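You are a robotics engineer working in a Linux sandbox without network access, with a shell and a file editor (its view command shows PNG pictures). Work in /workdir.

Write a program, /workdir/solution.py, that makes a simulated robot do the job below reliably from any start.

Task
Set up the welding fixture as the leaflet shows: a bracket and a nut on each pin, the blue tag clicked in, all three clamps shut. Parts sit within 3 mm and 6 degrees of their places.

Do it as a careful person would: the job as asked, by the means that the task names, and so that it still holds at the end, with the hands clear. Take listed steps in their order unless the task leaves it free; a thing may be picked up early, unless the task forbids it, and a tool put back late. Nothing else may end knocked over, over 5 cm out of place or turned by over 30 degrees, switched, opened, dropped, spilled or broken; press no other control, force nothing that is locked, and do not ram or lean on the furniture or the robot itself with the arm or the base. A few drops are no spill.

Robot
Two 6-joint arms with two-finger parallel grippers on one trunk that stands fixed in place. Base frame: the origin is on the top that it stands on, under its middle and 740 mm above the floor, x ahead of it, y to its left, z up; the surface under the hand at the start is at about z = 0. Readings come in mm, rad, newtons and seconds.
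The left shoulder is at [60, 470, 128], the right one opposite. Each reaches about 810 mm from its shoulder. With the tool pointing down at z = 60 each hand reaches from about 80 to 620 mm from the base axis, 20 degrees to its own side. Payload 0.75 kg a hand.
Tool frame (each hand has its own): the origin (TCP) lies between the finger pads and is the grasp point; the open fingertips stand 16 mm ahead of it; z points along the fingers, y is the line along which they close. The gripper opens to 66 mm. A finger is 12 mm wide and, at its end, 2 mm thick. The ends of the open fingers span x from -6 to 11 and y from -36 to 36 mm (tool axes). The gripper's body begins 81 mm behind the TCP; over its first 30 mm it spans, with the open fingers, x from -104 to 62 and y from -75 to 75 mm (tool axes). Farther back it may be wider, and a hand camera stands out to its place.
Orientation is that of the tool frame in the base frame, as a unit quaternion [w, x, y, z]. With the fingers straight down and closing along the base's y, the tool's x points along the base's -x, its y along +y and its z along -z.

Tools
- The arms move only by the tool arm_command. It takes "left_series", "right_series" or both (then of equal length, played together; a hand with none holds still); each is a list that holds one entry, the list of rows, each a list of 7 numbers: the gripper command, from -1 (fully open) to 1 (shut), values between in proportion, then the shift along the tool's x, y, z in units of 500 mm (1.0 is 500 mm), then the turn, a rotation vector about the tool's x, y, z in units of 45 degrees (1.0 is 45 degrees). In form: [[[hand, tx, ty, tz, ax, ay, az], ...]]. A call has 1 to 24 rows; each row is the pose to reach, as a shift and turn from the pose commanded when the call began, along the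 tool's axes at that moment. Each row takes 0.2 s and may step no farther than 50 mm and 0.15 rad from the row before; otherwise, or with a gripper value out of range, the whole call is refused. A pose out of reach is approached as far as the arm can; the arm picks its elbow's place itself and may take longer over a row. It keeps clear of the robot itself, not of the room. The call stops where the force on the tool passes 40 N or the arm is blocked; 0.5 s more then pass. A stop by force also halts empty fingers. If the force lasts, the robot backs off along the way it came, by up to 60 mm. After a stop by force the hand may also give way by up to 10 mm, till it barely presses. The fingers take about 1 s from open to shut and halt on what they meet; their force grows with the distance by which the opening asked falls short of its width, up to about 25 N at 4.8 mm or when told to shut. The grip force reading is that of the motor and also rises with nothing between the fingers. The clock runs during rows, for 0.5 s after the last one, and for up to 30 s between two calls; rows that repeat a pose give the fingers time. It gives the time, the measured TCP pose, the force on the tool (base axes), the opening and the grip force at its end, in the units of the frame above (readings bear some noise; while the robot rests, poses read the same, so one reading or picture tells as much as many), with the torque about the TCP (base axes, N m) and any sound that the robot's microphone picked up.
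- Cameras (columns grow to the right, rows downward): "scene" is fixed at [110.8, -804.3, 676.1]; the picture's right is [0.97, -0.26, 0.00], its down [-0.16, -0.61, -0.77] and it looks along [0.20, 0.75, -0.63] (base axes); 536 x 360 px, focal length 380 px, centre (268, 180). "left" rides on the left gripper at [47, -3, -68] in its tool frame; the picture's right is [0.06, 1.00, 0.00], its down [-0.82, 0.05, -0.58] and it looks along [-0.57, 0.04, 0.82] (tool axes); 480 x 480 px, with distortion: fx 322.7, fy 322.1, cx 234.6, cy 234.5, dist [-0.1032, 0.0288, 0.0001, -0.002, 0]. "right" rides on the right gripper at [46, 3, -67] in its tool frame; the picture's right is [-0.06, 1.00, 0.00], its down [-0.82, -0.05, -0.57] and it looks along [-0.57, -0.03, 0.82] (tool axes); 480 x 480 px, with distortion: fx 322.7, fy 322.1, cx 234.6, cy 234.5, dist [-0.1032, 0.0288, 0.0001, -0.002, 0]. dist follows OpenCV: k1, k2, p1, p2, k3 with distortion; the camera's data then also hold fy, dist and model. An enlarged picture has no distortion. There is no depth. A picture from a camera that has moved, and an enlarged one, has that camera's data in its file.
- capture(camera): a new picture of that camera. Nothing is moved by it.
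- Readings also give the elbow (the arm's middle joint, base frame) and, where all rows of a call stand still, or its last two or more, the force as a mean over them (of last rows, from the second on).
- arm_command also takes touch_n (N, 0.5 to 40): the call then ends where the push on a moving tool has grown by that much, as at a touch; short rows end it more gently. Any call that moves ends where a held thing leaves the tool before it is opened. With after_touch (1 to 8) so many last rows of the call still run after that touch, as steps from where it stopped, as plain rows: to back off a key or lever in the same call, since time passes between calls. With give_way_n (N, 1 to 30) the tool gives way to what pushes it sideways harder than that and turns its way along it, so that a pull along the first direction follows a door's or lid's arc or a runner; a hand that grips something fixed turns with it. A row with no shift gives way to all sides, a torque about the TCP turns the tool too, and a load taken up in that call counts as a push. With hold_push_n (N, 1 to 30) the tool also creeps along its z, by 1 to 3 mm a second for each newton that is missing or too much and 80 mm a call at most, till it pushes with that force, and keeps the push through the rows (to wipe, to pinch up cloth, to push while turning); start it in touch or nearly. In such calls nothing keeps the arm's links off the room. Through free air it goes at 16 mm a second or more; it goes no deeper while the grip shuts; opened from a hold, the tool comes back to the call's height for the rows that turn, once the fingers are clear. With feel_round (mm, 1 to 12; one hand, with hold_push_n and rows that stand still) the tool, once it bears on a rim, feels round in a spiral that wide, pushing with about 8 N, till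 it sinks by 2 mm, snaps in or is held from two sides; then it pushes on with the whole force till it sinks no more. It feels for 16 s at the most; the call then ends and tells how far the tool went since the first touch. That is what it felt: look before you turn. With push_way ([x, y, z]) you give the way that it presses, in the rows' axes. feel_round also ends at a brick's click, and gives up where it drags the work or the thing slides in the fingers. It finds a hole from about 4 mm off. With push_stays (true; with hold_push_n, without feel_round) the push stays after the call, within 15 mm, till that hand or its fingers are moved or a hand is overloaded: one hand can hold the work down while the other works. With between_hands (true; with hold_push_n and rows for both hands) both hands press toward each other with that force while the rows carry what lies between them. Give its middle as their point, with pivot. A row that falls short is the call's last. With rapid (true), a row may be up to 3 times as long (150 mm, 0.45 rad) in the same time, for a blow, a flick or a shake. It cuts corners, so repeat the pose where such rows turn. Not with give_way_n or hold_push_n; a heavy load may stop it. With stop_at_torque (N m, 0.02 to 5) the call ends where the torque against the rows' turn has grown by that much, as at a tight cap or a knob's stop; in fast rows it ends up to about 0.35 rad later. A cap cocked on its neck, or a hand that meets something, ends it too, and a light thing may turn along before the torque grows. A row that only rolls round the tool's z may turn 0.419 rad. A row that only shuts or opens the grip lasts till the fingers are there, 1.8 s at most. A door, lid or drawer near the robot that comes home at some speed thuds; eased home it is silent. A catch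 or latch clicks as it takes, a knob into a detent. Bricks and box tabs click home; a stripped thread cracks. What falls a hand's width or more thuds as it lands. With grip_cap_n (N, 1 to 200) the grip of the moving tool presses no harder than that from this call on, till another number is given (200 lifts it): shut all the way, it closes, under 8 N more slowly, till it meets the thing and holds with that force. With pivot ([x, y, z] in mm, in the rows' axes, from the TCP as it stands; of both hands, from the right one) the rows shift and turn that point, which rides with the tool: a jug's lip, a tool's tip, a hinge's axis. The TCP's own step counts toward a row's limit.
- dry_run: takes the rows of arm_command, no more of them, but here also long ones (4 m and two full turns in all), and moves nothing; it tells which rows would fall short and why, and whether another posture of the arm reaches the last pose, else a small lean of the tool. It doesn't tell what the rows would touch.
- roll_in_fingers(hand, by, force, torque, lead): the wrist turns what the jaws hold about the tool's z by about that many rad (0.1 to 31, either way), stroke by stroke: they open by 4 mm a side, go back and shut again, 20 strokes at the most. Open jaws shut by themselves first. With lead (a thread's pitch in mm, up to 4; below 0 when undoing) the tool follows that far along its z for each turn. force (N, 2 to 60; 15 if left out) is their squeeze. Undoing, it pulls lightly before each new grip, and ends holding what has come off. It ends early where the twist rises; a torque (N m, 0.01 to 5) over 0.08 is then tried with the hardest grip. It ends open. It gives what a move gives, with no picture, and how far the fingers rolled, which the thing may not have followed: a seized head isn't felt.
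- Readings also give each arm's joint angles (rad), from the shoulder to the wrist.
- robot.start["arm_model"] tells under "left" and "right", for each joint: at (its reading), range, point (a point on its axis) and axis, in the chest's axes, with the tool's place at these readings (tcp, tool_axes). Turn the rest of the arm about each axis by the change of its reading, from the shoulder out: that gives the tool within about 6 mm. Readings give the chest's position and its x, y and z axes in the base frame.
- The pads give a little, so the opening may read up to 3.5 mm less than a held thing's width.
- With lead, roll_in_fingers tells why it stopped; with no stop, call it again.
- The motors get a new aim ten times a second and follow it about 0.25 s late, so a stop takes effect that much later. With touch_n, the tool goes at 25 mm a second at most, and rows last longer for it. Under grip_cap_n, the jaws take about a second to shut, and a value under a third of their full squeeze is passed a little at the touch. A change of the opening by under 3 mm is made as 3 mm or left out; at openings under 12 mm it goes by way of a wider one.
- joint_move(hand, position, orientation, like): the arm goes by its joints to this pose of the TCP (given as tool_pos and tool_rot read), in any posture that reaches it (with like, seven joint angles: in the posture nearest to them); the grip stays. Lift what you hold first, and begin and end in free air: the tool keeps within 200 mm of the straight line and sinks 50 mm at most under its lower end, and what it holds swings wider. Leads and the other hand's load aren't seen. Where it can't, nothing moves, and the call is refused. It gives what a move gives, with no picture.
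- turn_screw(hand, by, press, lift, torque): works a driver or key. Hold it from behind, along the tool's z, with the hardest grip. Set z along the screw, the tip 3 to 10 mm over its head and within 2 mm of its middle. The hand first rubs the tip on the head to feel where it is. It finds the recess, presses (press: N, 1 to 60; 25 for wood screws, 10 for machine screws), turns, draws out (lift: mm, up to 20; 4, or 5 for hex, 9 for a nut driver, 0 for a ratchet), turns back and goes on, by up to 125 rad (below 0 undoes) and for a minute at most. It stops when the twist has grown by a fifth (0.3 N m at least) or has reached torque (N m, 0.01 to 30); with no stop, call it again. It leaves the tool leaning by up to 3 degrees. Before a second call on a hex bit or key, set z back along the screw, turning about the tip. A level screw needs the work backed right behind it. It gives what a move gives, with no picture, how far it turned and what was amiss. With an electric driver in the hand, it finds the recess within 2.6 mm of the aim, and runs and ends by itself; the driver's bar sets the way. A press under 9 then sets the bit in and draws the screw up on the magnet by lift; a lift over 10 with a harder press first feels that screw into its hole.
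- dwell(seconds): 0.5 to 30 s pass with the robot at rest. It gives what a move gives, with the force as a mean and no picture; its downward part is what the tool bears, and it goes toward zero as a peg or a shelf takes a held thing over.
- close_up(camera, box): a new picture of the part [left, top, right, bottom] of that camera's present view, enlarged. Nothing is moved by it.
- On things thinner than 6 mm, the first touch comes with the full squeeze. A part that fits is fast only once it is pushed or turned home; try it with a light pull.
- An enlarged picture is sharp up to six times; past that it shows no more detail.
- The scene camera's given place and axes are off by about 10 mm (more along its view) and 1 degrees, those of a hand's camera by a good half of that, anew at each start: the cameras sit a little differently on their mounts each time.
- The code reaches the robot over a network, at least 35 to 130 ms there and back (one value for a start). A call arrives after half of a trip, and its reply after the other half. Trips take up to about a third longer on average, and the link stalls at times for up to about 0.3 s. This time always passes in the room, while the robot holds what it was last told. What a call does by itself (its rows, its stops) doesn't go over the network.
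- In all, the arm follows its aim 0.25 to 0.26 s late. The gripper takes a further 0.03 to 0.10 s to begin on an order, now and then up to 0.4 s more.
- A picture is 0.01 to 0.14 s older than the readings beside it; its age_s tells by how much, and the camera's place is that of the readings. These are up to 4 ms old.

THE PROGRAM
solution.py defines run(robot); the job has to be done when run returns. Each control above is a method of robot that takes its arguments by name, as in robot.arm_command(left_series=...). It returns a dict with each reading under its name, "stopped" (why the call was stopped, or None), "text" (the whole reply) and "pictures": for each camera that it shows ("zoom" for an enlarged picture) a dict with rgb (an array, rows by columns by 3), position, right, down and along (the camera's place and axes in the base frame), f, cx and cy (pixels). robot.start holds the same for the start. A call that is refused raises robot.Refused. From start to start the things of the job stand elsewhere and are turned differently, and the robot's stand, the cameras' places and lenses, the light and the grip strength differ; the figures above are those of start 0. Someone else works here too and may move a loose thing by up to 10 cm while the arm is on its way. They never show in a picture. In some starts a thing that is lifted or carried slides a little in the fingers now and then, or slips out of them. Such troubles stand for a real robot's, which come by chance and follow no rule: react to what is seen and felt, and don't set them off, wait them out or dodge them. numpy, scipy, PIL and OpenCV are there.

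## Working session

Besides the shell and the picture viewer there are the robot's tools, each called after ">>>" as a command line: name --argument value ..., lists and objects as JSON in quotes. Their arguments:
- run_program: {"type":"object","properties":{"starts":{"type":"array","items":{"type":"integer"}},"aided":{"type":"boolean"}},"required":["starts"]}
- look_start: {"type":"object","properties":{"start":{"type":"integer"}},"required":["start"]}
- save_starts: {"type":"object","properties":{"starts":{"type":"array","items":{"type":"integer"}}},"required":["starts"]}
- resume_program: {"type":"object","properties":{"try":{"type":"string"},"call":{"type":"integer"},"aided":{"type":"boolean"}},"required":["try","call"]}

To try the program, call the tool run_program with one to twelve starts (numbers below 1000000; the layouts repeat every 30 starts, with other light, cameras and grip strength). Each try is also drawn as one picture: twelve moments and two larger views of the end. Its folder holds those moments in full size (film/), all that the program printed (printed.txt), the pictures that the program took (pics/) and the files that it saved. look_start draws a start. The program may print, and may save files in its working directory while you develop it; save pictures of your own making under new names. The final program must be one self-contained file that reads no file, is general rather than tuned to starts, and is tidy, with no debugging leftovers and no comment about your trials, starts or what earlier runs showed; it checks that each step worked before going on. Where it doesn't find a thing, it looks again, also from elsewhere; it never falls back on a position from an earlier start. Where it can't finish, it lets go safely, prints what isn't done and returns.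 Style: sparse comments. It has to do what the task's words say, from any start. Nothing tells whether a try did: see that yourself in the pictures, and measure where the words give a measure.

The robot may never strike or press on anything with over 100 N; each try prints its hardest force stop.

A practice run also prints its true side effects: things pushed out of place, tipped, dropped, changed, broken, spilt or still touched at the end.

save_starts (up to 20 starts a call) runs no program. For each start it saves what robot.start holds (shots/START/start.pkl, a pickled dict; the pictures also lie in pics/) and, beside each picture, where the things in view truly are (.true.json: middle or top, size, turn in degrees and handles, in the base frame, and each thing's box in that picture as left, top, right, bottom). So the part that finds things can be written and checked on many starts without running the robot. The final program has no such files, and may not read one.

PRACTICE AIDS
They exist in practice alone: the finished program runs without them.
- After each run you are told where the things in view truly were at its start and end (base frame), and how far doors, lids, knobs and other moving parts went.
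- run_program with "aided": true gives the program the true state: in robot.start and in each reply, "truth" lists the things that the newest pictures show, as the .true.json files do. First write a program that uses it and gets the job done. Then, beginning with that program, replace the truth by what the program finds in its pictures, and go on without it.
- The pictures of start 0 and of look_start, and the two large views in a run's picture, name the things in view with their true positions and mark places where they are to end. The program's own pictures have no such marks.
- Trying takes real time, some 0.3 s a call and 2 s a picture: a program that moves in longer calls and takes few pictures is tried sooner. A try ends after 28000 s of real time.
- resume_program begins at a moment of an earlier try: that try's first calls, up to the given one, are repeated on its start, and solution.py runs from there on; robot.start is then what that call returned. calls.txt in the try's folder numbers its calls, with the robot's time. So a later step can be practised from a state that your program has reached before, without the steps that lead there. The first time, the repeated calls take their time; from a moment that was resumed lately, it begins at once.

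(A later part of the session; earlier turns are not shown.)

```bash
cd /workdir; ls -R runs | head -60; cat runs/003_start1/calls.txt; tail -n +100 v/layouts.txt;  python3 -c "
import cv2,numpy as np,glob
fs=sorted(glob.glob('runs/003_start1/pics/*zoom*.png'))
print(fs)
ims=[cv2.imread(f) for f in fs]
while len(ims)<9: ims.append(ims[0]*0)
cv2.imwrite('v/a.png',np.vstack([np.hstack(ims[r*3:r*3+3]) for r in range(3)]))
"
```

```text
runs:
003_start1

runs/003_start1:
calls.txt
film
film.png
pics
printed.txt
solution.py

runs/003_start1/film:
00_0s.png
01_0s.png
02_0s.png
03_0s.png
04_0s.png
05_0s.png
06_1s.png
07_1s.png
08_1s.png
09_1s.png
10_1s.png
11_1s.png

runs/003_start1/pics:
000_left.json
000_left.png
000_right.json
000_right.png
000_scene.json
000_scene.png
001_zoom.json
001_zoom.png
002_zoom.json
002_zoom.png
003_zoom.json
003_zoom.png
004_zoom.json
004_zoom.png
005_zoom.json
005_zoom.png
006_zoom.json
006_zoom.png
007_zoom.json
007_zoom.png
008_zoom.json
008_zoom.png
1 0.1 s close_up
2 0.2 s close_up
3 0.3 s close_up
4 0.4 s close_up
5 0.5 s close_up
6 0.6 s close_up
7 0.7 s close_up
8 0.8 s close_up
    blue data tag [(418, -362, 84)]
    bracket blank [(222, 470, 74), (337, 420, -89), (482, 495, 122)]
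    copper electro [(385, -113, 2), (550, -226, -108), (134, 11, 180)]
    white rest blo [(130, -214, 4), (398, -189, 16), (264, -371, -161)]
== 17 L [396.8, 470.5, 296.7] R [301.5, -327.2, 302.0] cam [-159.1  385.2  978.8] 415.0
    black locating [(149, -214, -86), (208, -210, -86), (268, -206, -86)]
    blue data tag [(279, -388, 27)]
    bracket blank [(251, 346, -90), (77, 193, -79), (359, 390, 110)]
    copper electro [(360, -465, 110), (445, -363, 122), (223, -424, 58)]
    white rest blo [(488, -266, 75), (390, -238, 59), (270, -302, 15)]
== 18 L [289.4, 26.1, 263.9] R [298.8, -293.3, 311.2] cam [-29.7 640.7 867.2] 373.1
    black locating [(268, -207, -94), (328, -212, -94), (387, -216, -94)]
    bracket blank [(65, 153, -115), (342, 359, -97), (464, 340, 92)]
    copper electro [(170, -169, 2), (456, -213, 150), (478, -15, -7)]
    middle red cla [(454, 50, 0)]
    white rest blo [(50, -212, -19), (374, -427, -85), (406, -356, 180)]
== 19 L [300.5, 470.1, 315.1] R [264.5, -381.2, 317.2] cam [-345.6 -418.   789.8] 379.9
    black locating [(250, -250, -76), (308, -236, -76), (367, -221, -76)]
    blue data tag [(100, -93, -166)]
    bracket blank [(140, 280, 33), (299, 312, -87), (388, 382, -91)]
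    copper electro [(229, -319, 162), (434, -111, -125), (529, -192, -176)]
    white rest blo [(-26, -111, 175), (407, -330, -27), (118, -327, 124)]
== 20 L [395.7, 469.8, 204.6] R [248.4, -336.9, 369.2] cam [-277.5  599.4  819.3] 412.2
    black locating [(251, -251, -88), (311, -248, -88), (371, -246, -88)]
    blue data tag [(466, -204, -36)]
    bracket blank [(110, 184, 81), (329, 344, 93), (586, 353, 104)]
    copper electro [(85, -286, -123), (74, -105, 61), (474, -493, -151)]
    white rest blo [(284, -360, 151), (514, -276, 7), (524, -389, -164)]
== 21 L [396.0, 469.8, 205.0] R [395.3, -470.0, 204.5] cam [-374.5  469.7  886.4] 380.1
    black locating [(212, -319, -79)]
    bracket blank [(51, 316, 44), (228, 239, -102), (453, 249, 118)]
    copper electro [(407, -254, -99), (325, -393, 46), (194, -393, 82)]
    leaflet [(597, -104, -89)]
    left red clamp [(404, 50, 0)]
    middle red cla [(404, -50, 0)]
    right red clam [(404, -150, 0)]
    white rest blo [(340, -488, 141), (59, -230, -80), (424, -350, 44)]
== 22 L [300.0, 470.1, 316.9] R [270.2, -229.4, 319.1] cam [-223.2  587.3  777.9] 447.1
    black locating [(225, -239, -119), (278, -268, -119), (330, -298, -119)]
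    blue data tag [(522, -13, 117)]
    bracket blank [(160, 235, -2), (379, 360, -173), (474, 206, -67)]
    copper electro [(125, -86, 136), (288, -462, -106), (494, -273, -8)]
    white rest blo [(600, -300, -24), (154, -259, 95), (366, -461, -60)]
== 23 L [395.7, 470.2, 203.8] R [395.8, -470.5, 204.7] cam [-301.2  598.  1248.8] 494.5
    black locating [(299, -259, -80)]
    blue data tag [(377, -359, 71)]
    bracket blank [(194, 298, 115), (0, 186, -139), (439, 355, 44)]
    copper electro [(172, -385, -90), (370, -88, 102), (-23, -111, 37)]
    leaflet [(525, -86, -87)]
    left red clamp [(354, 100, 0)]
    right red clam [(354, -100, 0)]
    white rest blo [(42, -326, -139), (230, -526, 85), (276, -338, 10)]
== 24 L [396.6, 469.6, 290.1] R [300.2, -361.1, 295.3] cam [-126.1  524.1  899.1] 362.3
    black locating [(250, -185, -91), (310, -186, -91)]
    blue data tag [(291, -352, -143)]
    bracket blank [(79, 263, -73), (303, 322, -106), (553, 347, -38)]
    copper electro [(397, -200, 53), (475, -283, 56), (324, -245, 67)]
    left red clamp [(404, 150, 0)]
    white rest blo [(35, -255, -67), (436, -119, -87), (393, -348, 21)]
== 25 L [396.9, 470.8, 306.9] R [345.6, -435.8, 311.1] cam [-189.   564.9  818.8] 367.4
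    black locating [(272, -246, -92), (332, -248, -92), (392, -250, -92)]
    blue data tag [(178, -299, 24)]
    bracket blank [(165, 329, 0), (386, 312, -85), (529, 320, 52)]
    copper electro [(568, -353, 52), (488, -209, -111), (448, -326, 154)]
    white rest blo [(239, -478, 92), (179, -381, 102), (325, -488, 45)]
== 26 L [395.6, 471.1, 203.9] R [276.7, -314.0, 362.7] cam [-189.1 -408.6  870.8] 397.5
    black locating [(160, -240, -70), (217, -219, -70), (273, -198, -70)]
    blue data tag [(405, -188, 1)]
    bracket blank [(152, 291, -46), (361, 371, -95), (491, 217, -97)]
    copper electro [(225, -311, -14), (219, -385, 31), (153, -342, 11)]
    white rest blo [(283, -327, -69), (495, -189, 65), (442, -274, -169)]
== 27 L [396.0, 470.0, 238.5] R [413.4, -331.0, 243.2] cam [-148.4  572.5  862. ] 361.3
    black locating [(210, -275, -106)]
    blue data tag [(504, 84, -132)]
    bracket blank [(107, 247, 123), (332, 325, -65), (510, 292, 166)]
    copper electro [(497, -169, -23), (126, -161, 119), (59, -260, -59)]
    leaflet [(643, 11, -91)]
    left red clamp [(454, 100, 0)]
    middle red cla [(454, 0, 0)]
    right red clam [(454, -100, 0)]
    white rest blo [(450, -333, -4), (219, -522, -106), (403, -467, 47)]
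== 28 L [346.3, 75.8, 241.6] R [328.9, -257.9, 243.7] cam [ 130.6 -651.6  893.3] 362.3
    black locating [(298, -142, -88)]
    blue data tag [(435, -220, -51)]
    bracket blank [(319, 373, -123), (90, 262, 86), (592, 351, 12)]
    copper electro [(499, -195, -14), (99, 11, -70), (369, -141, -88)]
    left red clamp [(454, 200, 0)]
    middle red cla [(454, 100, 0)]
    right red clam [(454, 0, 0)]
    white rest blo [(369, -272, 96), (441, -120, 12), (164, -344, -67)]
== 29 L [289.0, 29.0, 242.1] R [329.6, -257.9, 283.4] cam [-101.8  401.3 1479.2] 494.5
    black locating [(289, -156, -96), (349, -162, -96)]
    blue data tag [(46, -98, 34)]
    bracket blank [(71, 178, -118), (251, 451, -84), (460, 447, -81)]
    copper electro [(283, -323, 101), (508, -294, -165), (271, -227, 105)]
    middle red cla [(454, 100, 0)]
    right red clam [(454, 0, 0)]
    white rest blo [(350, -321, 73), (575, -260, -71), (483, -156, -28)]
['runs/003_start1/pics/001_zoom.png', 'runs/003_start1/pics/002_zoom.png', 'runs/003_start1/pics/003_zoom.png', 'runs/003_start1/pics/004_zoom.png', 'runs/003_start1/pics/005_zoom.png', 'runs/003_start1/pics/006_zoom.png', 'runs/003_start1/pics/007_zoom.png', 'runs/003_start1/pics/008_zoom.png']
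```

View /workdir/v/a.png

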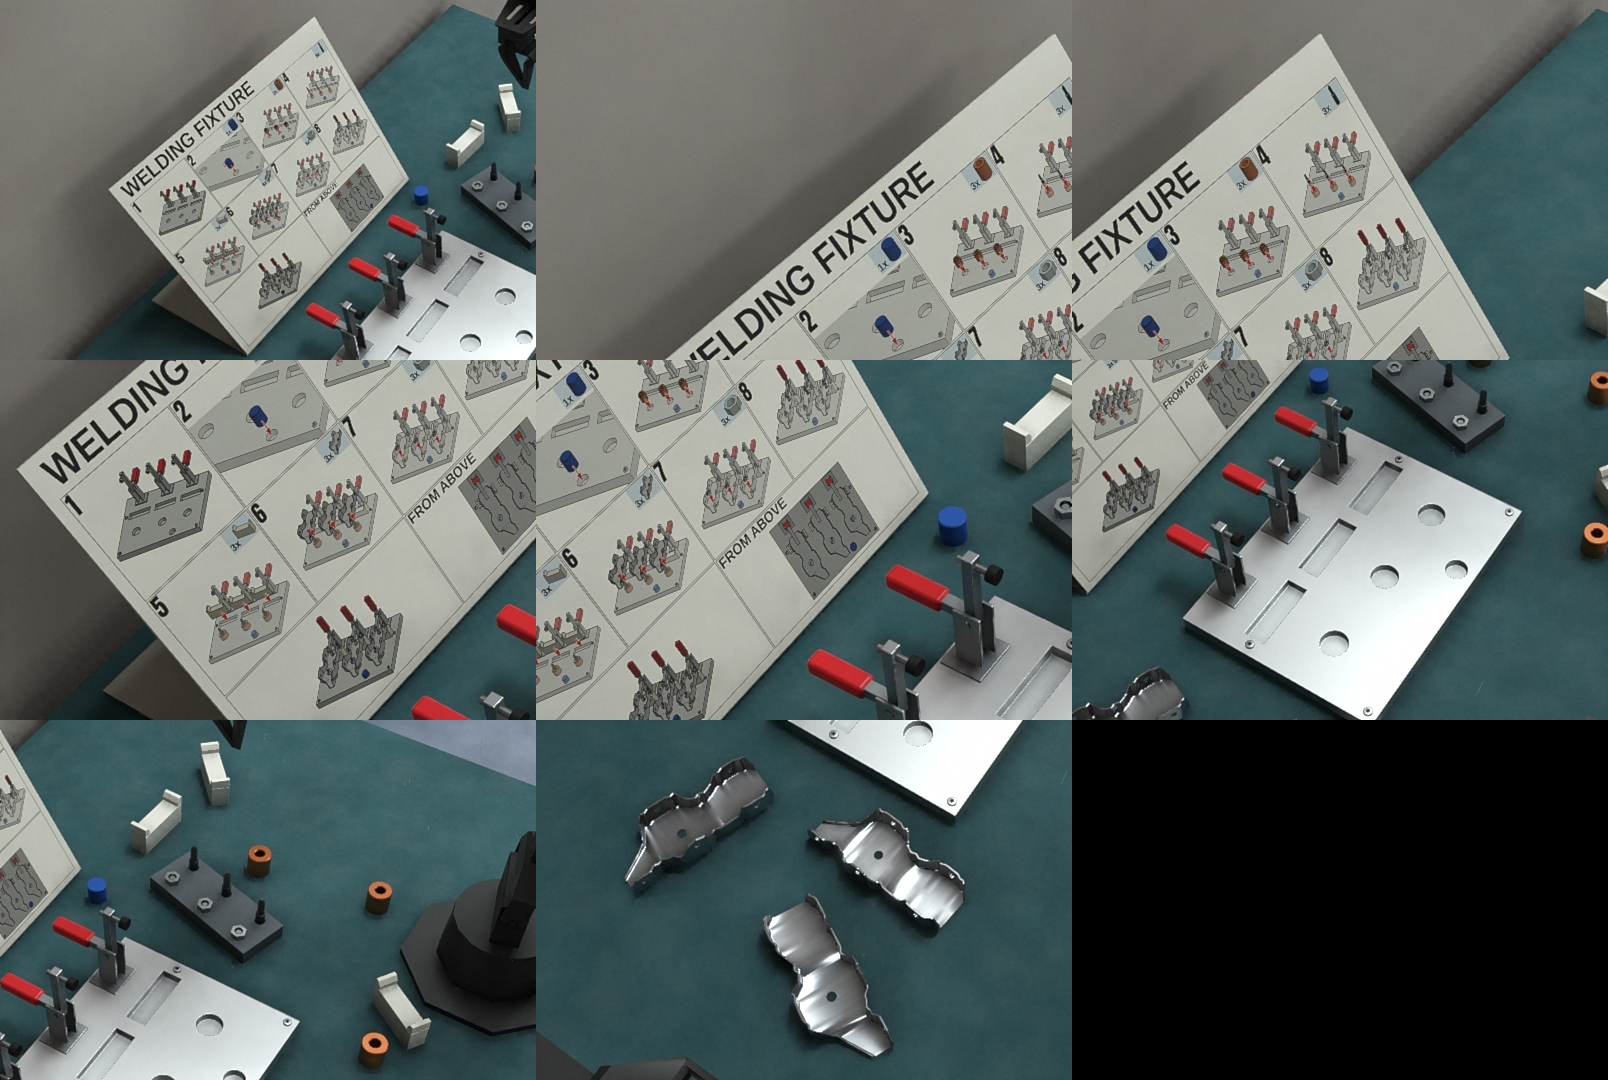

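View /workdir/runs/003_start1/film.png

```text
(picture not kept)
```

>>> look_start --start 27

```text
time: 0.0
left_tool_pos: [396.0, 470.0, 238.5]
left_tool_rot: [-0.005, -0.001, 1.0, 0.001]
left_wrist_force: [-0.6, 0.1, 0.1]
left_ft_torque: [-0.01, -0.01, 0.0]
left_gripper_width: 66.0
left_gripper_force: 0.0
left_joint angles: [0.002, -0.07, 0.0, 1.618, -0.002, 1.604, 0.003]
left_elbow: [97.9, 469.9, 431.2]
right_tool_pos: [413.4, -331.0, 243.2]
right_tool_rot: [-0.003, 0.0, 1.0, -0.002]
right_wrist_force: [-0.5, 0.1, -0.5]
right_ft_torque: [0.0, -0.03, 0.01]
right_gripper_width: 66.0
right_gripper_force: 0.1
right_joint angles: [0.375, 0.075, 0.0, 1.428, 0.0, 1.648, 0.374]
right_elbow: [136.0, -440.2, 423.1]
chest position: [0.1, -0.1, 128.2]
chest axes: [[1.0, 0.0004, 0.0], [-0.0004, 1.0, 0.0], [0.0, 0.0, 1.0]]
pictures: runs/004_start27/pics/000_scene.png, runs/004_start27/pics/000_right.png, runs/004_start27/pics/000_left.png
```

```bash
cd /workdir; cat shots/27/pics/000_scene.true.json | python3 -c "
import json,sys
for t in json.load(sys.stdin)['things']: print(t)"; python3 -c "
import cv2,numpy as np
ims=[cv2.imread(f'shots/{i}/pics/000_scene.png') for i in range(9,30)]
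for g in range(2):
  s=ims[g*12:g*12+12]
  while len(s)<12: s.append(ims[0]*0)
  cv2.imwrite(f'v/m_scene{g+1}.png',np.vstack([np.hstack(s[r*3:r*3+3]) for r in range(4)]))
"
```

```text
{'name': 'copper electrode', 'centre': [497.0, -169.0, 15.0], 'size': [30.0, 30.0, 30.0], 'yaw': -23.0, 'tilt': 0, 'foot_top_z': [0.0, 30.0], 'box': [260, 128, 269, 137]}
{'name': 'black locating pin', 'centre': [210.0, -275.0, 31.0], 'size': [12.0, 12.0, 53.0], 'yaw': -106.0, 'tilt': 0, 'foot_top_z': [4.0, 57.0], 'box': [347, 147, 352, 157]}
{'name': 'white rest block', 'centre': [450.0, -333.0, 21.0], 'size': [79.0, 24.0, 42.0], 'yaw': -4.0, 'tilt': 0, 'foot_top_z': [0.0, 42.0], 'box': [293, 106, 314, 127]}
{'name': 'bracket blank', 'centre': [107.0, 247.0, 17.0], 'size': [165.0, 66.0, 34.0], 'yaw': 123.0, 'tilt': 0, 'foot_top_z': [0.0, 35.0], 'box': [252, 253, 283, 320]}
{'name': 'copper electrode', 'centre': [126.0, -161.0, 15.0], 'size': [30.0, 30.0, 30.0], 'yaw': 119.0, 'tilt': 0, 'foot_top_z': [0.0, 30.0], 'box': [346, 181, 357, 195]}
{'name': 'white rest block', 'centre': [219.0, -522.0, 21.0], 'size': [79.0, 24.0, 42.0], 'yaw': -106.0, 'tilt': 0, 'foot_top_z': [0.0, 42.0], 'box': [373, 110, 396, 129]}
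{'name': 'bracket blank', 'centre': [332.0, 325.0, 17.0], 'size': [165.0, 66.0, 34.0], 'yaw': -65.0, 'tilt': 0, 'foot_top_z': [0.0, 35.0]}
{'name': 'copper electrode', 'centre': [59.0, -260.0, 15.0], 'size': [30.0, 30.0, 30.0], 'yaw': -59.0, 'tilt': 0, 'foot_top_z': [0.0, 30.0], 'box': [381, 175, 393, 188]}
{'name': 'white rest block', 'centre': [403.0, -467.0, 21.0], 'size': [79.0, 24.0, 42.0], 'yaw': 47.0, 'tilt': 0, 'foot_top_z': [0.0, 42.0], 'box': [323, 99, 346, 113]}
{'name': 'bracket blank', 'centre': [510.0, 292.0, 17.0], 'size': [165.0, 66.0, 34.0], 'yaw': 166.0, 'tilt': 0, 'foot_top_z': [0.0, 35.0], 'box': [135, 184, 170, 214]}
{'name': 'blue data tag', 'centre': [504.0, 84.0, 13.0], 'size': [24.0, 24.0, 25.0], 'yaw': -132.0, 'tilt': 0, 'foot_top_z': [0.0, 25.0], 'box': [205, 167, 213, 176]}
{'name': 'pin and nut holder', 'centre': [273.0, -274.0, 13.0], 'size': [68.0, 170.0, 26.0], 'yaw': -106.0, 'tilt': 0, 'foot_top_z': [0.0, 26.0], 'box': [310, 130, 358, 170]}
{'name': 'right red clamp', 'centre': [454.0, -100.0, 79.0], 'handles': [[482.0, -100.0, 66.0]], 'moves': 'turns', 'axis': [0.0, 1.0, 0.0], 'pivot': [427.0, -100.0, 66.0], 'now': 90.0, 'shut_open': [0.0, 90.0], 'box': [247, 124, 274, 143]}
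{'name': 'middle red clamp', 'centre': [454.0, 0.0, 79.0], 'handles': [[482.0, 0.0, 66.0]], 'moves': 'turns', 'axis': [0.0, 1.0, 0.0], 'pivot': [427.0, 0.0, 66.0], 'now': 90.0, 'shut_open': [0.0, 90.0], 'box': [225, 140, 251, 159]}
{'name': 'left red clamp', 'centre': [454.0, 100.0, 79.0], 'handles': [[482.0, 100.0, 66.0]], 'moves': 'turns', 'axis': [0.0, 1.0, 0.0], 'pivot': [427.0, 100.0, 66.0], 'now': 90.0, 'shut_open': [0.0, 90.0], 'box': [202, 157, 227, 176]}
{'name': 'leaflet', 'centre': [643.0, 11.0, 133.0], 'size': [420.0, 193.0, 265.0], 'yaw': -91.0, 'tilt': 0, 'foot_top_z': [0.0, 265.0], 'box': [113, 44, 260, 189]}
```

View /workdir/v/m_scene1.png

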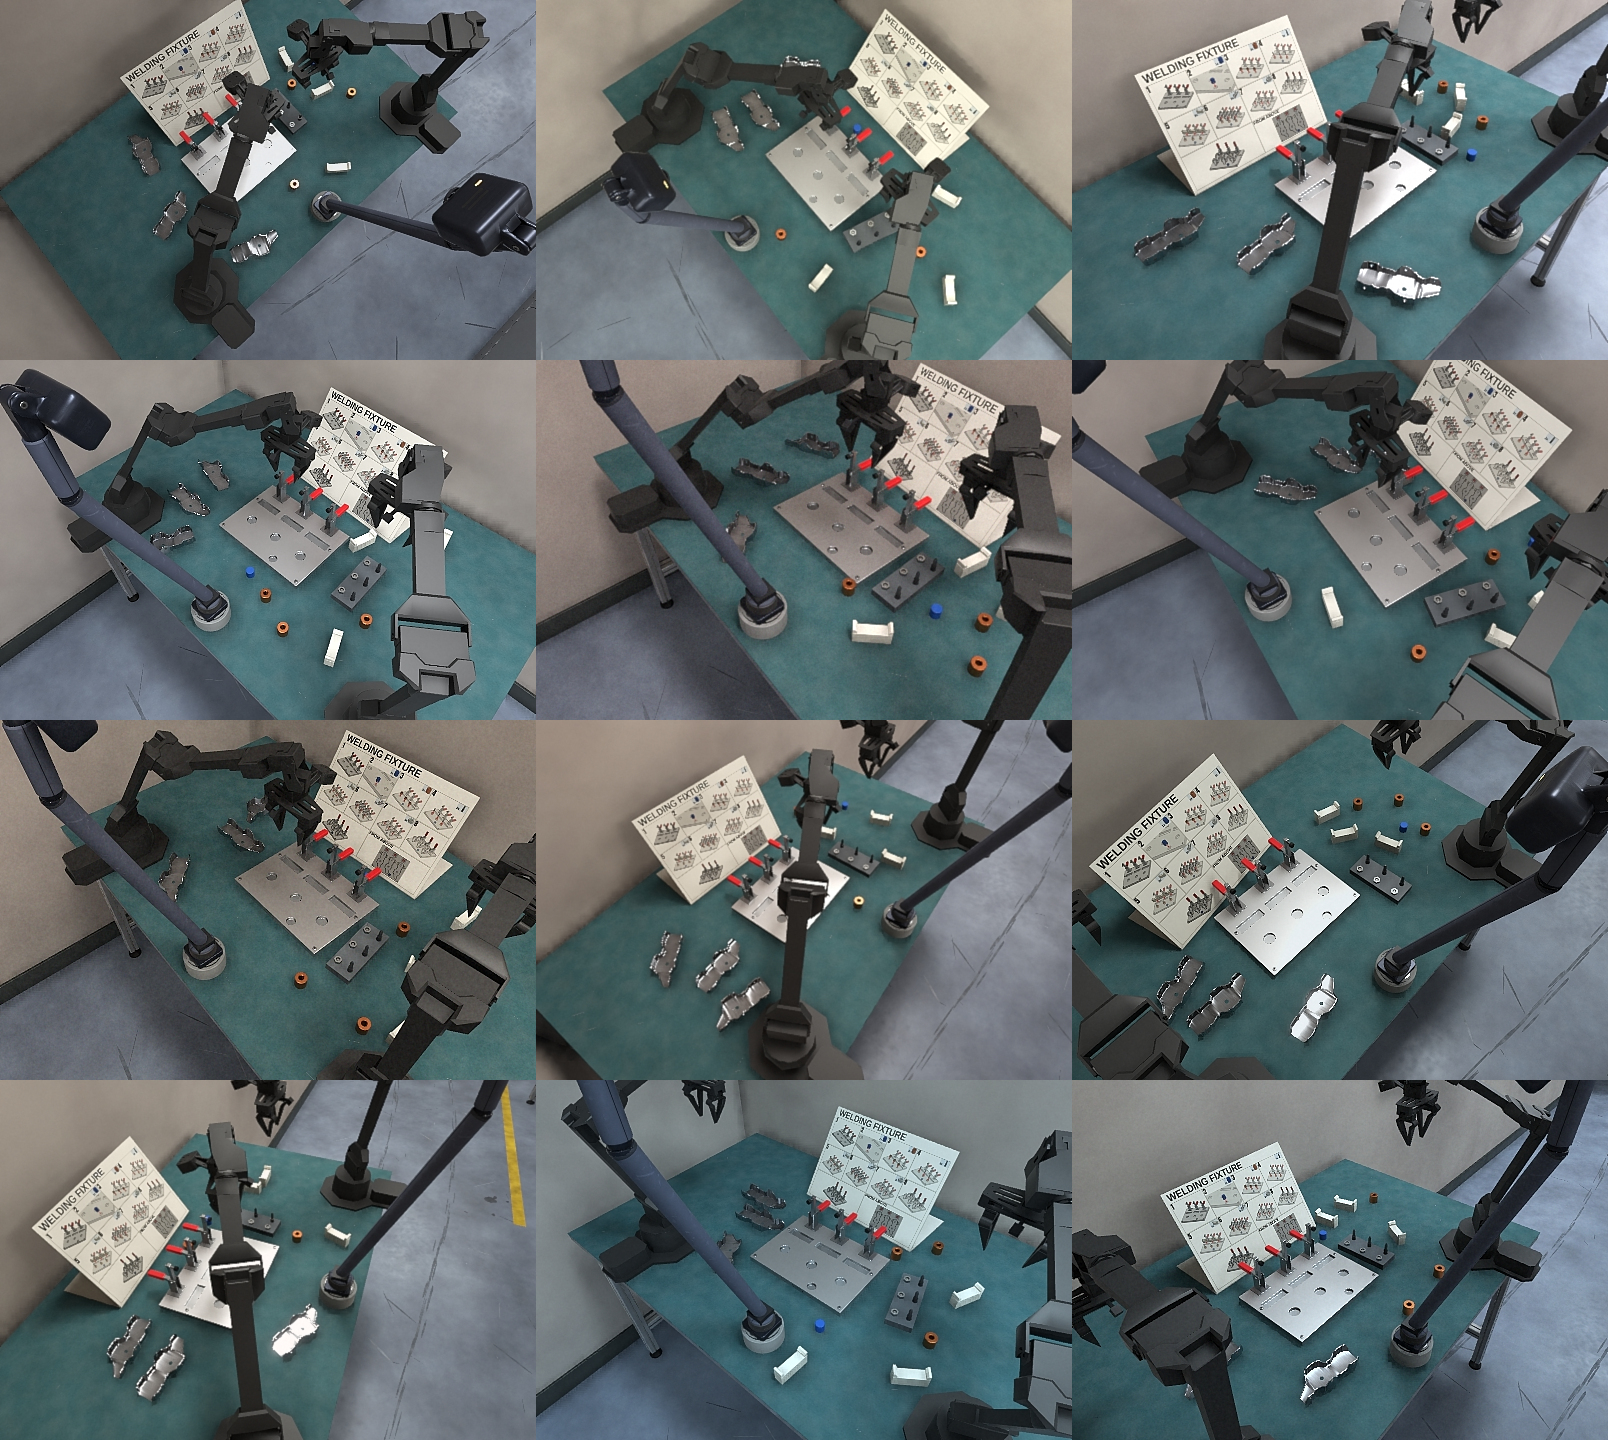

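View /workdir/v/m_scene2.png

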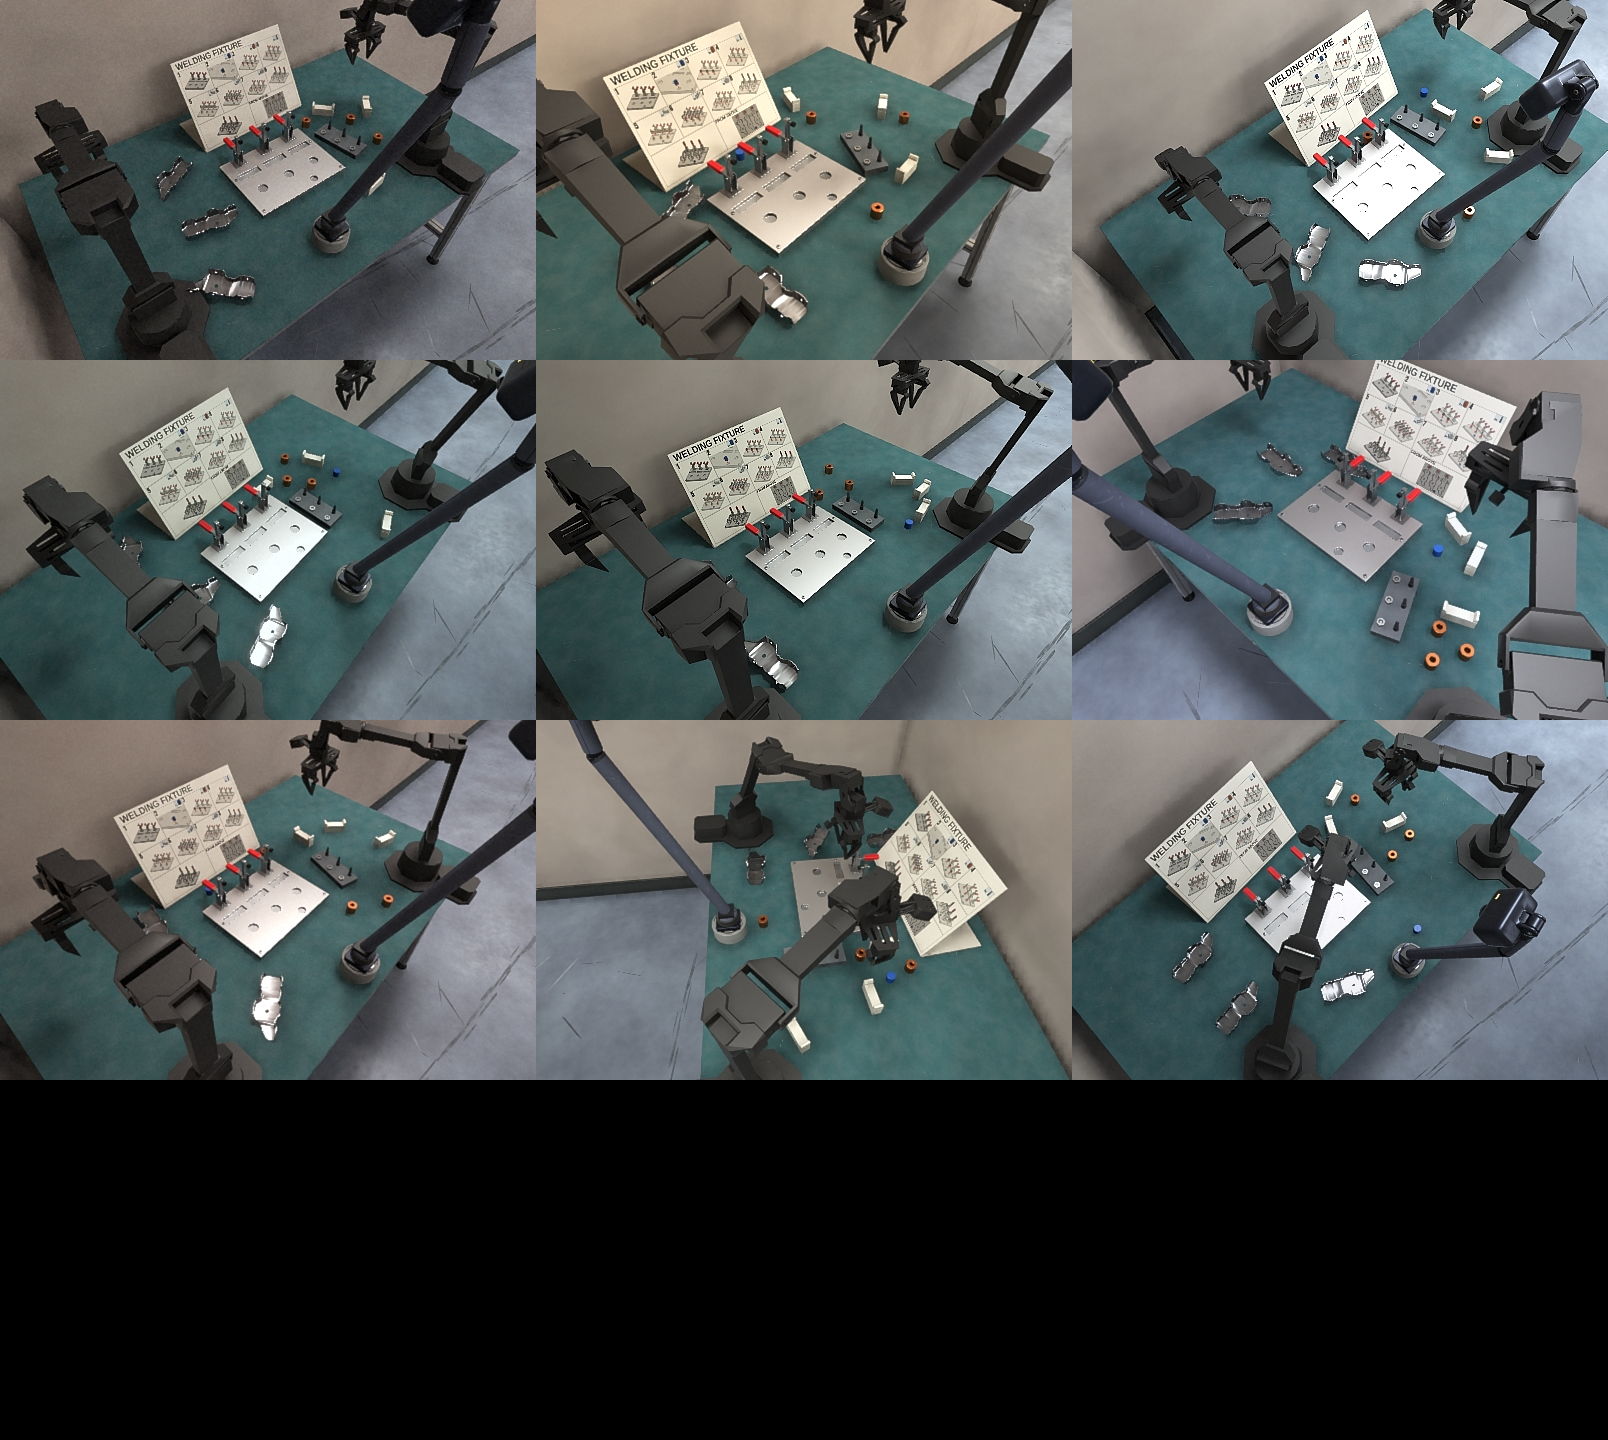

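```bash
cd /workdir; python3 -c "
import pickle,numpy as np
from scipy.spatial.transform import Rotation as Ro
np.set_printoptions(precision=2,suppress=True,linewidth=200)
for i in range(0,30):
    s=pickle.load(open(f'shots/{i}/start.pkl','rb'))
    o=[]
    for h in ['left','right']:
        q=s[h+'_tool_rot'];R=Ro.from_quat([*q[1:],q[0]]).as_matrix();p=np.array(s[h+'_tool_pos'])
        c=s['pictures'][h]
        o+=[R.T@(c['position']-p),R.T@c['along'],R.T@c['right'], c['f']]
    print(i,*o, c['cx'],c['cy'],c.get('dist'),c['rgb'].shape[:2], s['pictures']['scene']['rgb'].shape[:2]) if i<14 else print(i,o[4],o[5],o[7])
"
cat > solution.py <<'E'
import numpy as np, time, os, sys
def run(robot):
    print(os.getcwd(), os.listdir('.'), os.path.exists('/workdir/shots'), sys.version, os.cpu_count())
    print([a for a in dir(robot) if not a.startswith('_')])
    t=time.time()
    r=robot.arm_command(right_series=[[[-1,0,0,0.02*i,0,0,0] for i in range(1,6)]])
    print(r['text']); print(list(r.keys()), list(r['pictures'].keys()), time.time()-t); t=time.time()
    r=robot.dwell(seconds=0.5); print(r['text'],time.time()-t); t=time.time()
    r=robot.capture(camera='right'); print(r['text'],list(r.keys()),time.time()-t); t=time.time()
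    r=robot.close_up(camera='right',box=[120,0,360,240]); print(r['text'],{k:(v if k!='rgb' else v.shape) for k,v in r['pictures']['zoom'].items()},time.time()-t); t=time.time()
    r=robot.dry_run(right_series=[[[-1,0,0.5,0.1,0,0,0]]]); print(r,time.time()-t); t=time.time()
    r=robot.dry_run(right_series=[[[-1,0,1.5,0.1,0,0,0]]]); print(r,time.time()-t); t=time.time()
    r=robot.joint_move(hand='right',position=[300,-100,200],orientation=[0,0,1,0]); print(r['text'],time.time()-t); t=time.time()
    r=robot.arm_command(right_series=[[[-1,0,0,0,0,0,0]]*2])
    print(r['text'], list(r['pictures'].keys()),time.time()-t); t=time.time()
    r=robot.arm_command(right_series=[[[1,0,0,0,0,0,0]]*2])
    print(r['text'], list(r['pictures'].keys()),time.time()-t); t=time.time()
    r=robot.close_up(camera='right',box=[0,0,480,480]); print(r['text'],{k:(v if k!='rgb' else v.shape) for k,v in r['pictures']['zoom'].items()},time.time()-t); t=time.time()
    print(r.get('truth'))
E
```

```text
0 [ 46.8   -3.18 -68.06] [-0.57  0.03  0.82] [ 0.06  1.   -0.  ] 322.7 [ 46.36   1.93 -66.62] [-0.57 -0.03  0.82] [-0.06  1.   -0.  ] 322.7 234.6 234.5 [-0.1   0.03  0.   -0.    0.  ] (480, 480) (360, 536)
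1 [ 47.45  -3.   -68.42] [-0.57  0.03  0.82] [0.06 1.   0.  ] 322.7 [ 47.41   3.43 -68.43] [-0.57 -0.03  0.82] [-0.06  1.    0.  ] 322.7 234.6 234.5 [-0.1   0.03  0.   -0.    0.  ] (480, 480) (360, 536)
2 [ 47.05  -2.56 -69.03] [-0.57  0.03  0.82] [ 0.06  1.   -0.  ] 322.7 [ 46.34   3.18 -68.35] [-0.57 -0.04  0.82] [-0.06  1.   -0.  ] 322.7 234.6 234.5 [-0.1   0.03  0.   -0.    0.  ] (480, 480) (360, 536)
3 [ 47.14  -2.59 -68.53] [-0.57  0.04  0.82] [ 0.06  1.   -0.  ] 322.7 [ 46.54   3.32 -68.44] [-0.58 -0.03  0.82] [-0.06  1.   -0.  ] 322.7 234.6 234.5 [-0.1   0.03  0.   -0.    0.  ] (480, 480) (360, 536)
4 [ 47.28  -3.06 -68.64] [-0.57  0.04  0.82] [ 0.06  1.   -0.  ] 322.7 [ 47.74   3.29 -68.22] [-0.57 -0.03  0.82] [-0.06  1.   -0.  ] 322.7 234.6 234.5 [-0.1   0.03  0.   -0.    0.  ] (480, 480) (360, 536)
5 [ 47.12  -2.57 -68.52] [-0.57  0.04  0.82] [ 0.06  1.   -0.  ] 322.7 [ 46.25   3.2  -68.53] [-0.57 -0.03  0.82] [-0.06  1.   -0.  ] 322.7 234.6 234.5 [-0.1   0.03  0.   -0.    0.  ] (480, 480) (360, 536)
6 [ 46.65  -3.07 -68.67] [-0.57  0.04  0.82] [ 0.06  1.   -0.  ] 322.7 [ 47.84   2.35 -68.44] [-0.57 -0.03  0.82] [-0.06  1.   -0.  ] 322.7 234.6 234.5 [-0.1   0.03  0.   -0.    0.  ] (480, 480) (360, 536)
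7 [ 47.01  -3.17 -68.66] [-0.57  0.03  0.82] [0.06 1.   0.  ] 322.7 [ 47.49   2.57 -68.23] [-0.57 -0.03  0.82] [-0.06  1.    0.  ] 322.7 234.6 234.5 [-0.1   0.03  0.   -0.    0.  ] (480, 480) (360, 536)
8 [ 46.85  -2.87 -68.33] [-0.57  0.03  0.82] [0.06 1.   0.  ] 322.7 [ 47.91   2.82 -68.73] [-0.58 -0.03  0.82] [-0.06  1.   -0.  ] 322.7 234.6 234.5 [-0.1   0.03  0.   -0.    0.  ] (480, 480) (360, 536)
9 [ 46.91  -3.13 -68.67] [-0.57  0.03  0.82] [ 0.06  1.   -0.  ] 322.7 [ 47.71   2.78 -68.43] [-0.57 -0.03  0.82] [-0.06  1.   -0.  ] 322.7 234.6 234.5 [-0.1   0.03  0.   -0.    0.  ] (480, 480) (360, 536)
10 [ 47.45  -3.08 -68.46] [-0.57  0.03  0.82] [ 0.06  1.   -0.  ] 322.7 [ 47.81   3.22 -68.63] [-0.57 -0.04  0.82] [-0.06  1.    0.  ] 322.7 234.6 234.5 [-0.1   0.03  0.   -0.    0.  ] (480, 480) (360, 536)
11 [ 47.3   -2.67 -68.15] [-0.57  0.03  0.82] [0.06 1.   0.  ] 322.7 [ 46.85   3.65 -68.26] [-0.57 -0.03  0.82] [-0.06  1.   -0.  ] 322.7 234.6 234.5 [-0.1   0.03  0.   -0.    0.  ] (480, 480) (360, 536)
12 [ 46.66  -2.78 -68.47] [-0.57  0.03  0.82] [ 0.06  1.   -0.  ] 322.7 [ 46.81   1.95 -68.34] [-0.57 -0.03  0.82] [-0.06  1.   -0.  ] 322.7 234.6 234.5 [-0.1   0.03  0.   -0.    0.  ] (480, 480) (360, 536)
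13 [ 46.9   -3.01 -68.35] [-0.57  0.03  0.82] [0.06 1.   0.  ] 322.7 [ 47.54   2.55 -68.44] [-0.57 -0.03  0.82] [-0.06  1.   -0.  ] 322.7 234.6 234.5 [-0.1   0.03  0.   -0.    0.  ] (480, 480) (360, 536)
14 [ 46.34   2.47 -68.75] [-0.57 -0.03  0.82] 322.7
15 [ 46.62   2.18 -68.53] [-0.57 -0.03  0.82] 322.7
16 [ 46.4    2.67 -68.44] [-0.57 -0.04  0.82] 322.7
17 [ 46.81   3.29 -68.62] [-0.57 -0.03  0.82] 322.7
18 [ 46.51   2.29 -68.54] [-0.57 -0.03  0.82] 322.7
19 [ 46.91   3.43 -68.53] [-0.58 -0.03  0.82] 322.7
20 [ 47.81   2.29 -68.73] [-0.57 -0.04  0.82] 322.7
21 [ 47.77   2.81 -68.54] [-0.57 -0.03  0.82] 322.7
22 [ 46.86   2.48 -68.33] [-0.57 -0.04  0.82] 322.7
23 [ 47.14   3.35 -68.53] [-0.57 -0.03  0.82] 322.7
24 [ 47.27   2.03 -68.32] [-0.57 -0.03  0.82] 322.7
25 [ 47.65   2.03 -68.33] [-0.57 -0.03  0.82] 322.7
26 [ 47.21   2.08 -68.53] [-0.57 -0.03  0.82] 322.7
27 [ 47.81   2.72 -68.73] [-0.57 -0.03  0.82] 322.7
28 [ 47.04   3.68 -68.55] [-0.57 -0.03  0.82] 322.7
29 [ 47.97   3.38 -68.63] [-0.57 -0.04  0.82] 322.7
```

>>> run_program --starts '[27]' --aided true

```text
start 27: the program ran to its end; ended at 7 s after 10 calls; force stops 0; side effects: none; picture: runs/005_start27/film.png
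truly, at the start (base frame, mm): copper electrode middle [497.0, -169.0, 15.0], turned -23.0 degrees; black locating pin middle [210.0, -275.0, 31.0], turned -106.0 degrees; white rest block middle [450.0, -333.0, 21.0], turned -4.0 degrees; bracket blank middle [107.0, 247.0, 17.0], turned 123.0 degrees; copper electrode middle [126.0, -161.0, 15.0], turned 119.0 degrees; white rest block middle [219.0, -522.0, 21.0], turned -106.0 degrees; bracket blank middle [332.0, 325.0, 17.0], turned -65.0 degrees; copper electrode middle [59.0, -260.0, 15.0], turned -59.0 degrees; white rest block middle [403.0, -467.0, 21.0], turned 47.0 degrees; bracket blank middle [510.0, 292.0, 17.0], turned 166.0 degrees; blue data tag middle [504.0, 84.0, 13.0], turned -132.0 degrees; pin and nut holder middle [273.0, -274.0, 13.0], turned -106.0 degrees; right red clamp middle [454.0, -100.0, 79.0], turned to 90.0 degrees (shut 0.0, open 90.0); middle red clamp middle [454.0, 0.0, 79.0], turned to 90.0 degrees (shut 0.0, open 90.0); left red clamp middle [454.0, 100.0, 79.0], turned to 90.0 degrees (shut 0.0, open 90.0); leaflet middle [643.0, 11.0, 133.0], turned -91.0 degrees
truly, at the end (base frame, mm): copper electrode middle [497.0, -169.0, 15.0], turned -23.0 degrees; black locating pin middle [210.0, -275.0, 31.0], turned -106.0 degrees; white rest block middle [450.0, -333.0, 21.0], turned -4.0 degrees; bracket blank middle [107.0, 247.0, 17.0], turned 123.0 degrees; copper electrode middle [126.0, -161.0, 15.0], turned 119.0 degrees; white rest block middle [219.0, -522.0, 21.0], turned -106.0 degrees; bracket blank middle [332.0, 325.0, 17.0], turned -65.0 degrees; weld nut middle [278.0, -257.0, 24.0], turned -106.0 degrees; copper electrode middle [59.0, -260.0, 15.0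], turned -59.0 degrees; white rest block middle [403.0, -467.0, 21.0], turned 47.0 degrees; bracket blank middle [510.0, 292.0, 17.0], turned 166.0 degrees; weld nut middle [335.0, -273.0, 24.0], turned -106.0 degrees; blue data tag middle [504.0, 84.0, 13.0], turned -132.0 degrees; right red clamp middle [454.0, -100.0, 79.0], turned to 90.0 degrees (shut 0.0, open 90.0); middle red clamp middle [454.0, 0.0, 79.0], turned to 90.0 degrees (shut 0.0, open 90.0); pin and nut holder middle [273.0, -274.0, 13.0], turned -106.0 degrees
truly, parts that move: right red clamp turns from 0 (shut) to 90 (open) degrees: 90 at the start, 90 to 90 on the way, 90 at the end; middle red clamp turns from 0 (shut) to 90 (open) degrees: 90 at the start, 90 to 90 on the way, 90 at the end; left red clamp turns from 0 (shut) to 90 (open) degrees: 90 at the start, 90 to 90 on the way, 90 at the end
8237]), 'f': 292.9, 'cx': 232.5, 'cy': 234.3, 'age_s': 0.053, 'rgb': (480, 480, 3)} 0.9487152099609375
[{'name': 'copper electrode', 'centre': [497.0, -169.0, 15.0], 'size': [30.0, 30.0, 30.0], 'yaw': -23.0, 'tilt': 0, 'foot_top_z': [0.0, 30.0]}, {'name': 'black locating pin', 'centre': [210.0, -275.0, 31.0], 'size': [12.0, 12.0, 53.0], 'yaw': -106.0, 'tilt': 0, 'foot_top_z': [4.0, 57.0]}, {'name': 'white rest block', 'centre': [450.0, -333.0, 21.0], 'size': [79.0, 24.0, 42.0], 'yaw': -4.0, 'tilt': 0, 'foot_top_z': [0.0, 42.0]}, {'name': 'bracket blank', 'centre': [107.0, 247.0, 17.0], 'size': [165.0, 66.0, 34.0], 'yaw': 123.0, 'tilt': 0, 'foot_top_z': [0.0, 35.0]}, {'name': 'copper electrode', 'centre': [126.0, -161.0, 15.0], 'size': [30.0, 30.0, 30.0], 'yaw': 119.0, 'tilt': 0, 'foot_top_z': [0.0, 30.0]}, {'name': 'white rest block', 'centre': [219.0, -522.0, 21.0], 'size': [79.0, 24.0, 42.0],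 'yaw': -106.0, 'tilt': 0, 'foot_top_z': [0.0, 42.0]}, {'name': 'bracket blank', 'centre': [332.0, 325.0, 17.0], 'size': [165.0, 66.0, 34.0], 'yaw': -65.0, 'tilt': 0, 'foot_top_z': [0.0, 35.0]}, {'name': 'weld nut', 'centre': [278.0, -257.0, 24.0], 'size': [17.0, 20.0, 8.0], 'yaw': -106.0, 'tilt': 0, 'foot_top_z': [20.0, 28.0]}, {'name': 'copper electrode', 'centre': [59.0, -260.0, 15.0], 'size': [30.0, 30.0, 30.0], 'yaw': -59.0, 'tilt': 0, 'foot_top_z': [0.0, 30.0]}, {'name': 'white rest block', 'centre': [403.0, -467.0, 21.0], 'size': [79.0, 24.0, 42.0], 'yaw': 47.0, 'tilt': 0, 'foot_top_z': [0.0, 42.0]}, {'name': 'bracket blank', 'centre': [510.0, 292.0, 17.0], 'size': [165.0, 66.0, 34.0], 'yaw': 166.0, 'tilt': 0, 'foot_top_z': [0.0, 35.0]}, {'name': 'weld nut', 'centre': [335.0, -273.0, 24.0], 'size': [17.0, 20.0, 8.0], 'yaw': -106.0, 'tilt': 0, 'foot_top_z': [20.0, 28.0]}, {'name': 'blue data tag', 'centre': [504.0, 84.0, 13.0], 'size': [24.0, 24.0, 25.0], 'yaw': -132.0, 'tilt': 0, 'foot_top_z': [0.0, 25.0]}, {'name': 'right red clamp', 'centre': [454.0, -100.0, 79.0], 'handles': [[482.0, -100.0, 66.0]], 'moves': 'turns', 'axis': [0.0, 1.0, 0.0], 'pivot': [427.0, -100.0, 66.0], 'now': 90.0, 'shut_open': [0.0, 90.0]}, {'name': 'middle red clamp', 'centre': [454.0, 0.0, 79.0], 'handles': [[482.0, 0.0, 66.0]], 'moves': 'turns', 'axis': [0.0, 1.0, 0.0], 'pivot': [427.0, 0.0, 66.0], 'now': 90.0, 'shut_open': [0.0, 90.0]}, {'name': 'pin and nut holder', 'centre': [273.0, -274.0, 13.0], 'size': [68.0, 170.0, 26.0], 'yaw': -106.0, 'tilt': 0, 'foot_top_z': [0.0, 26.0]}]
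```

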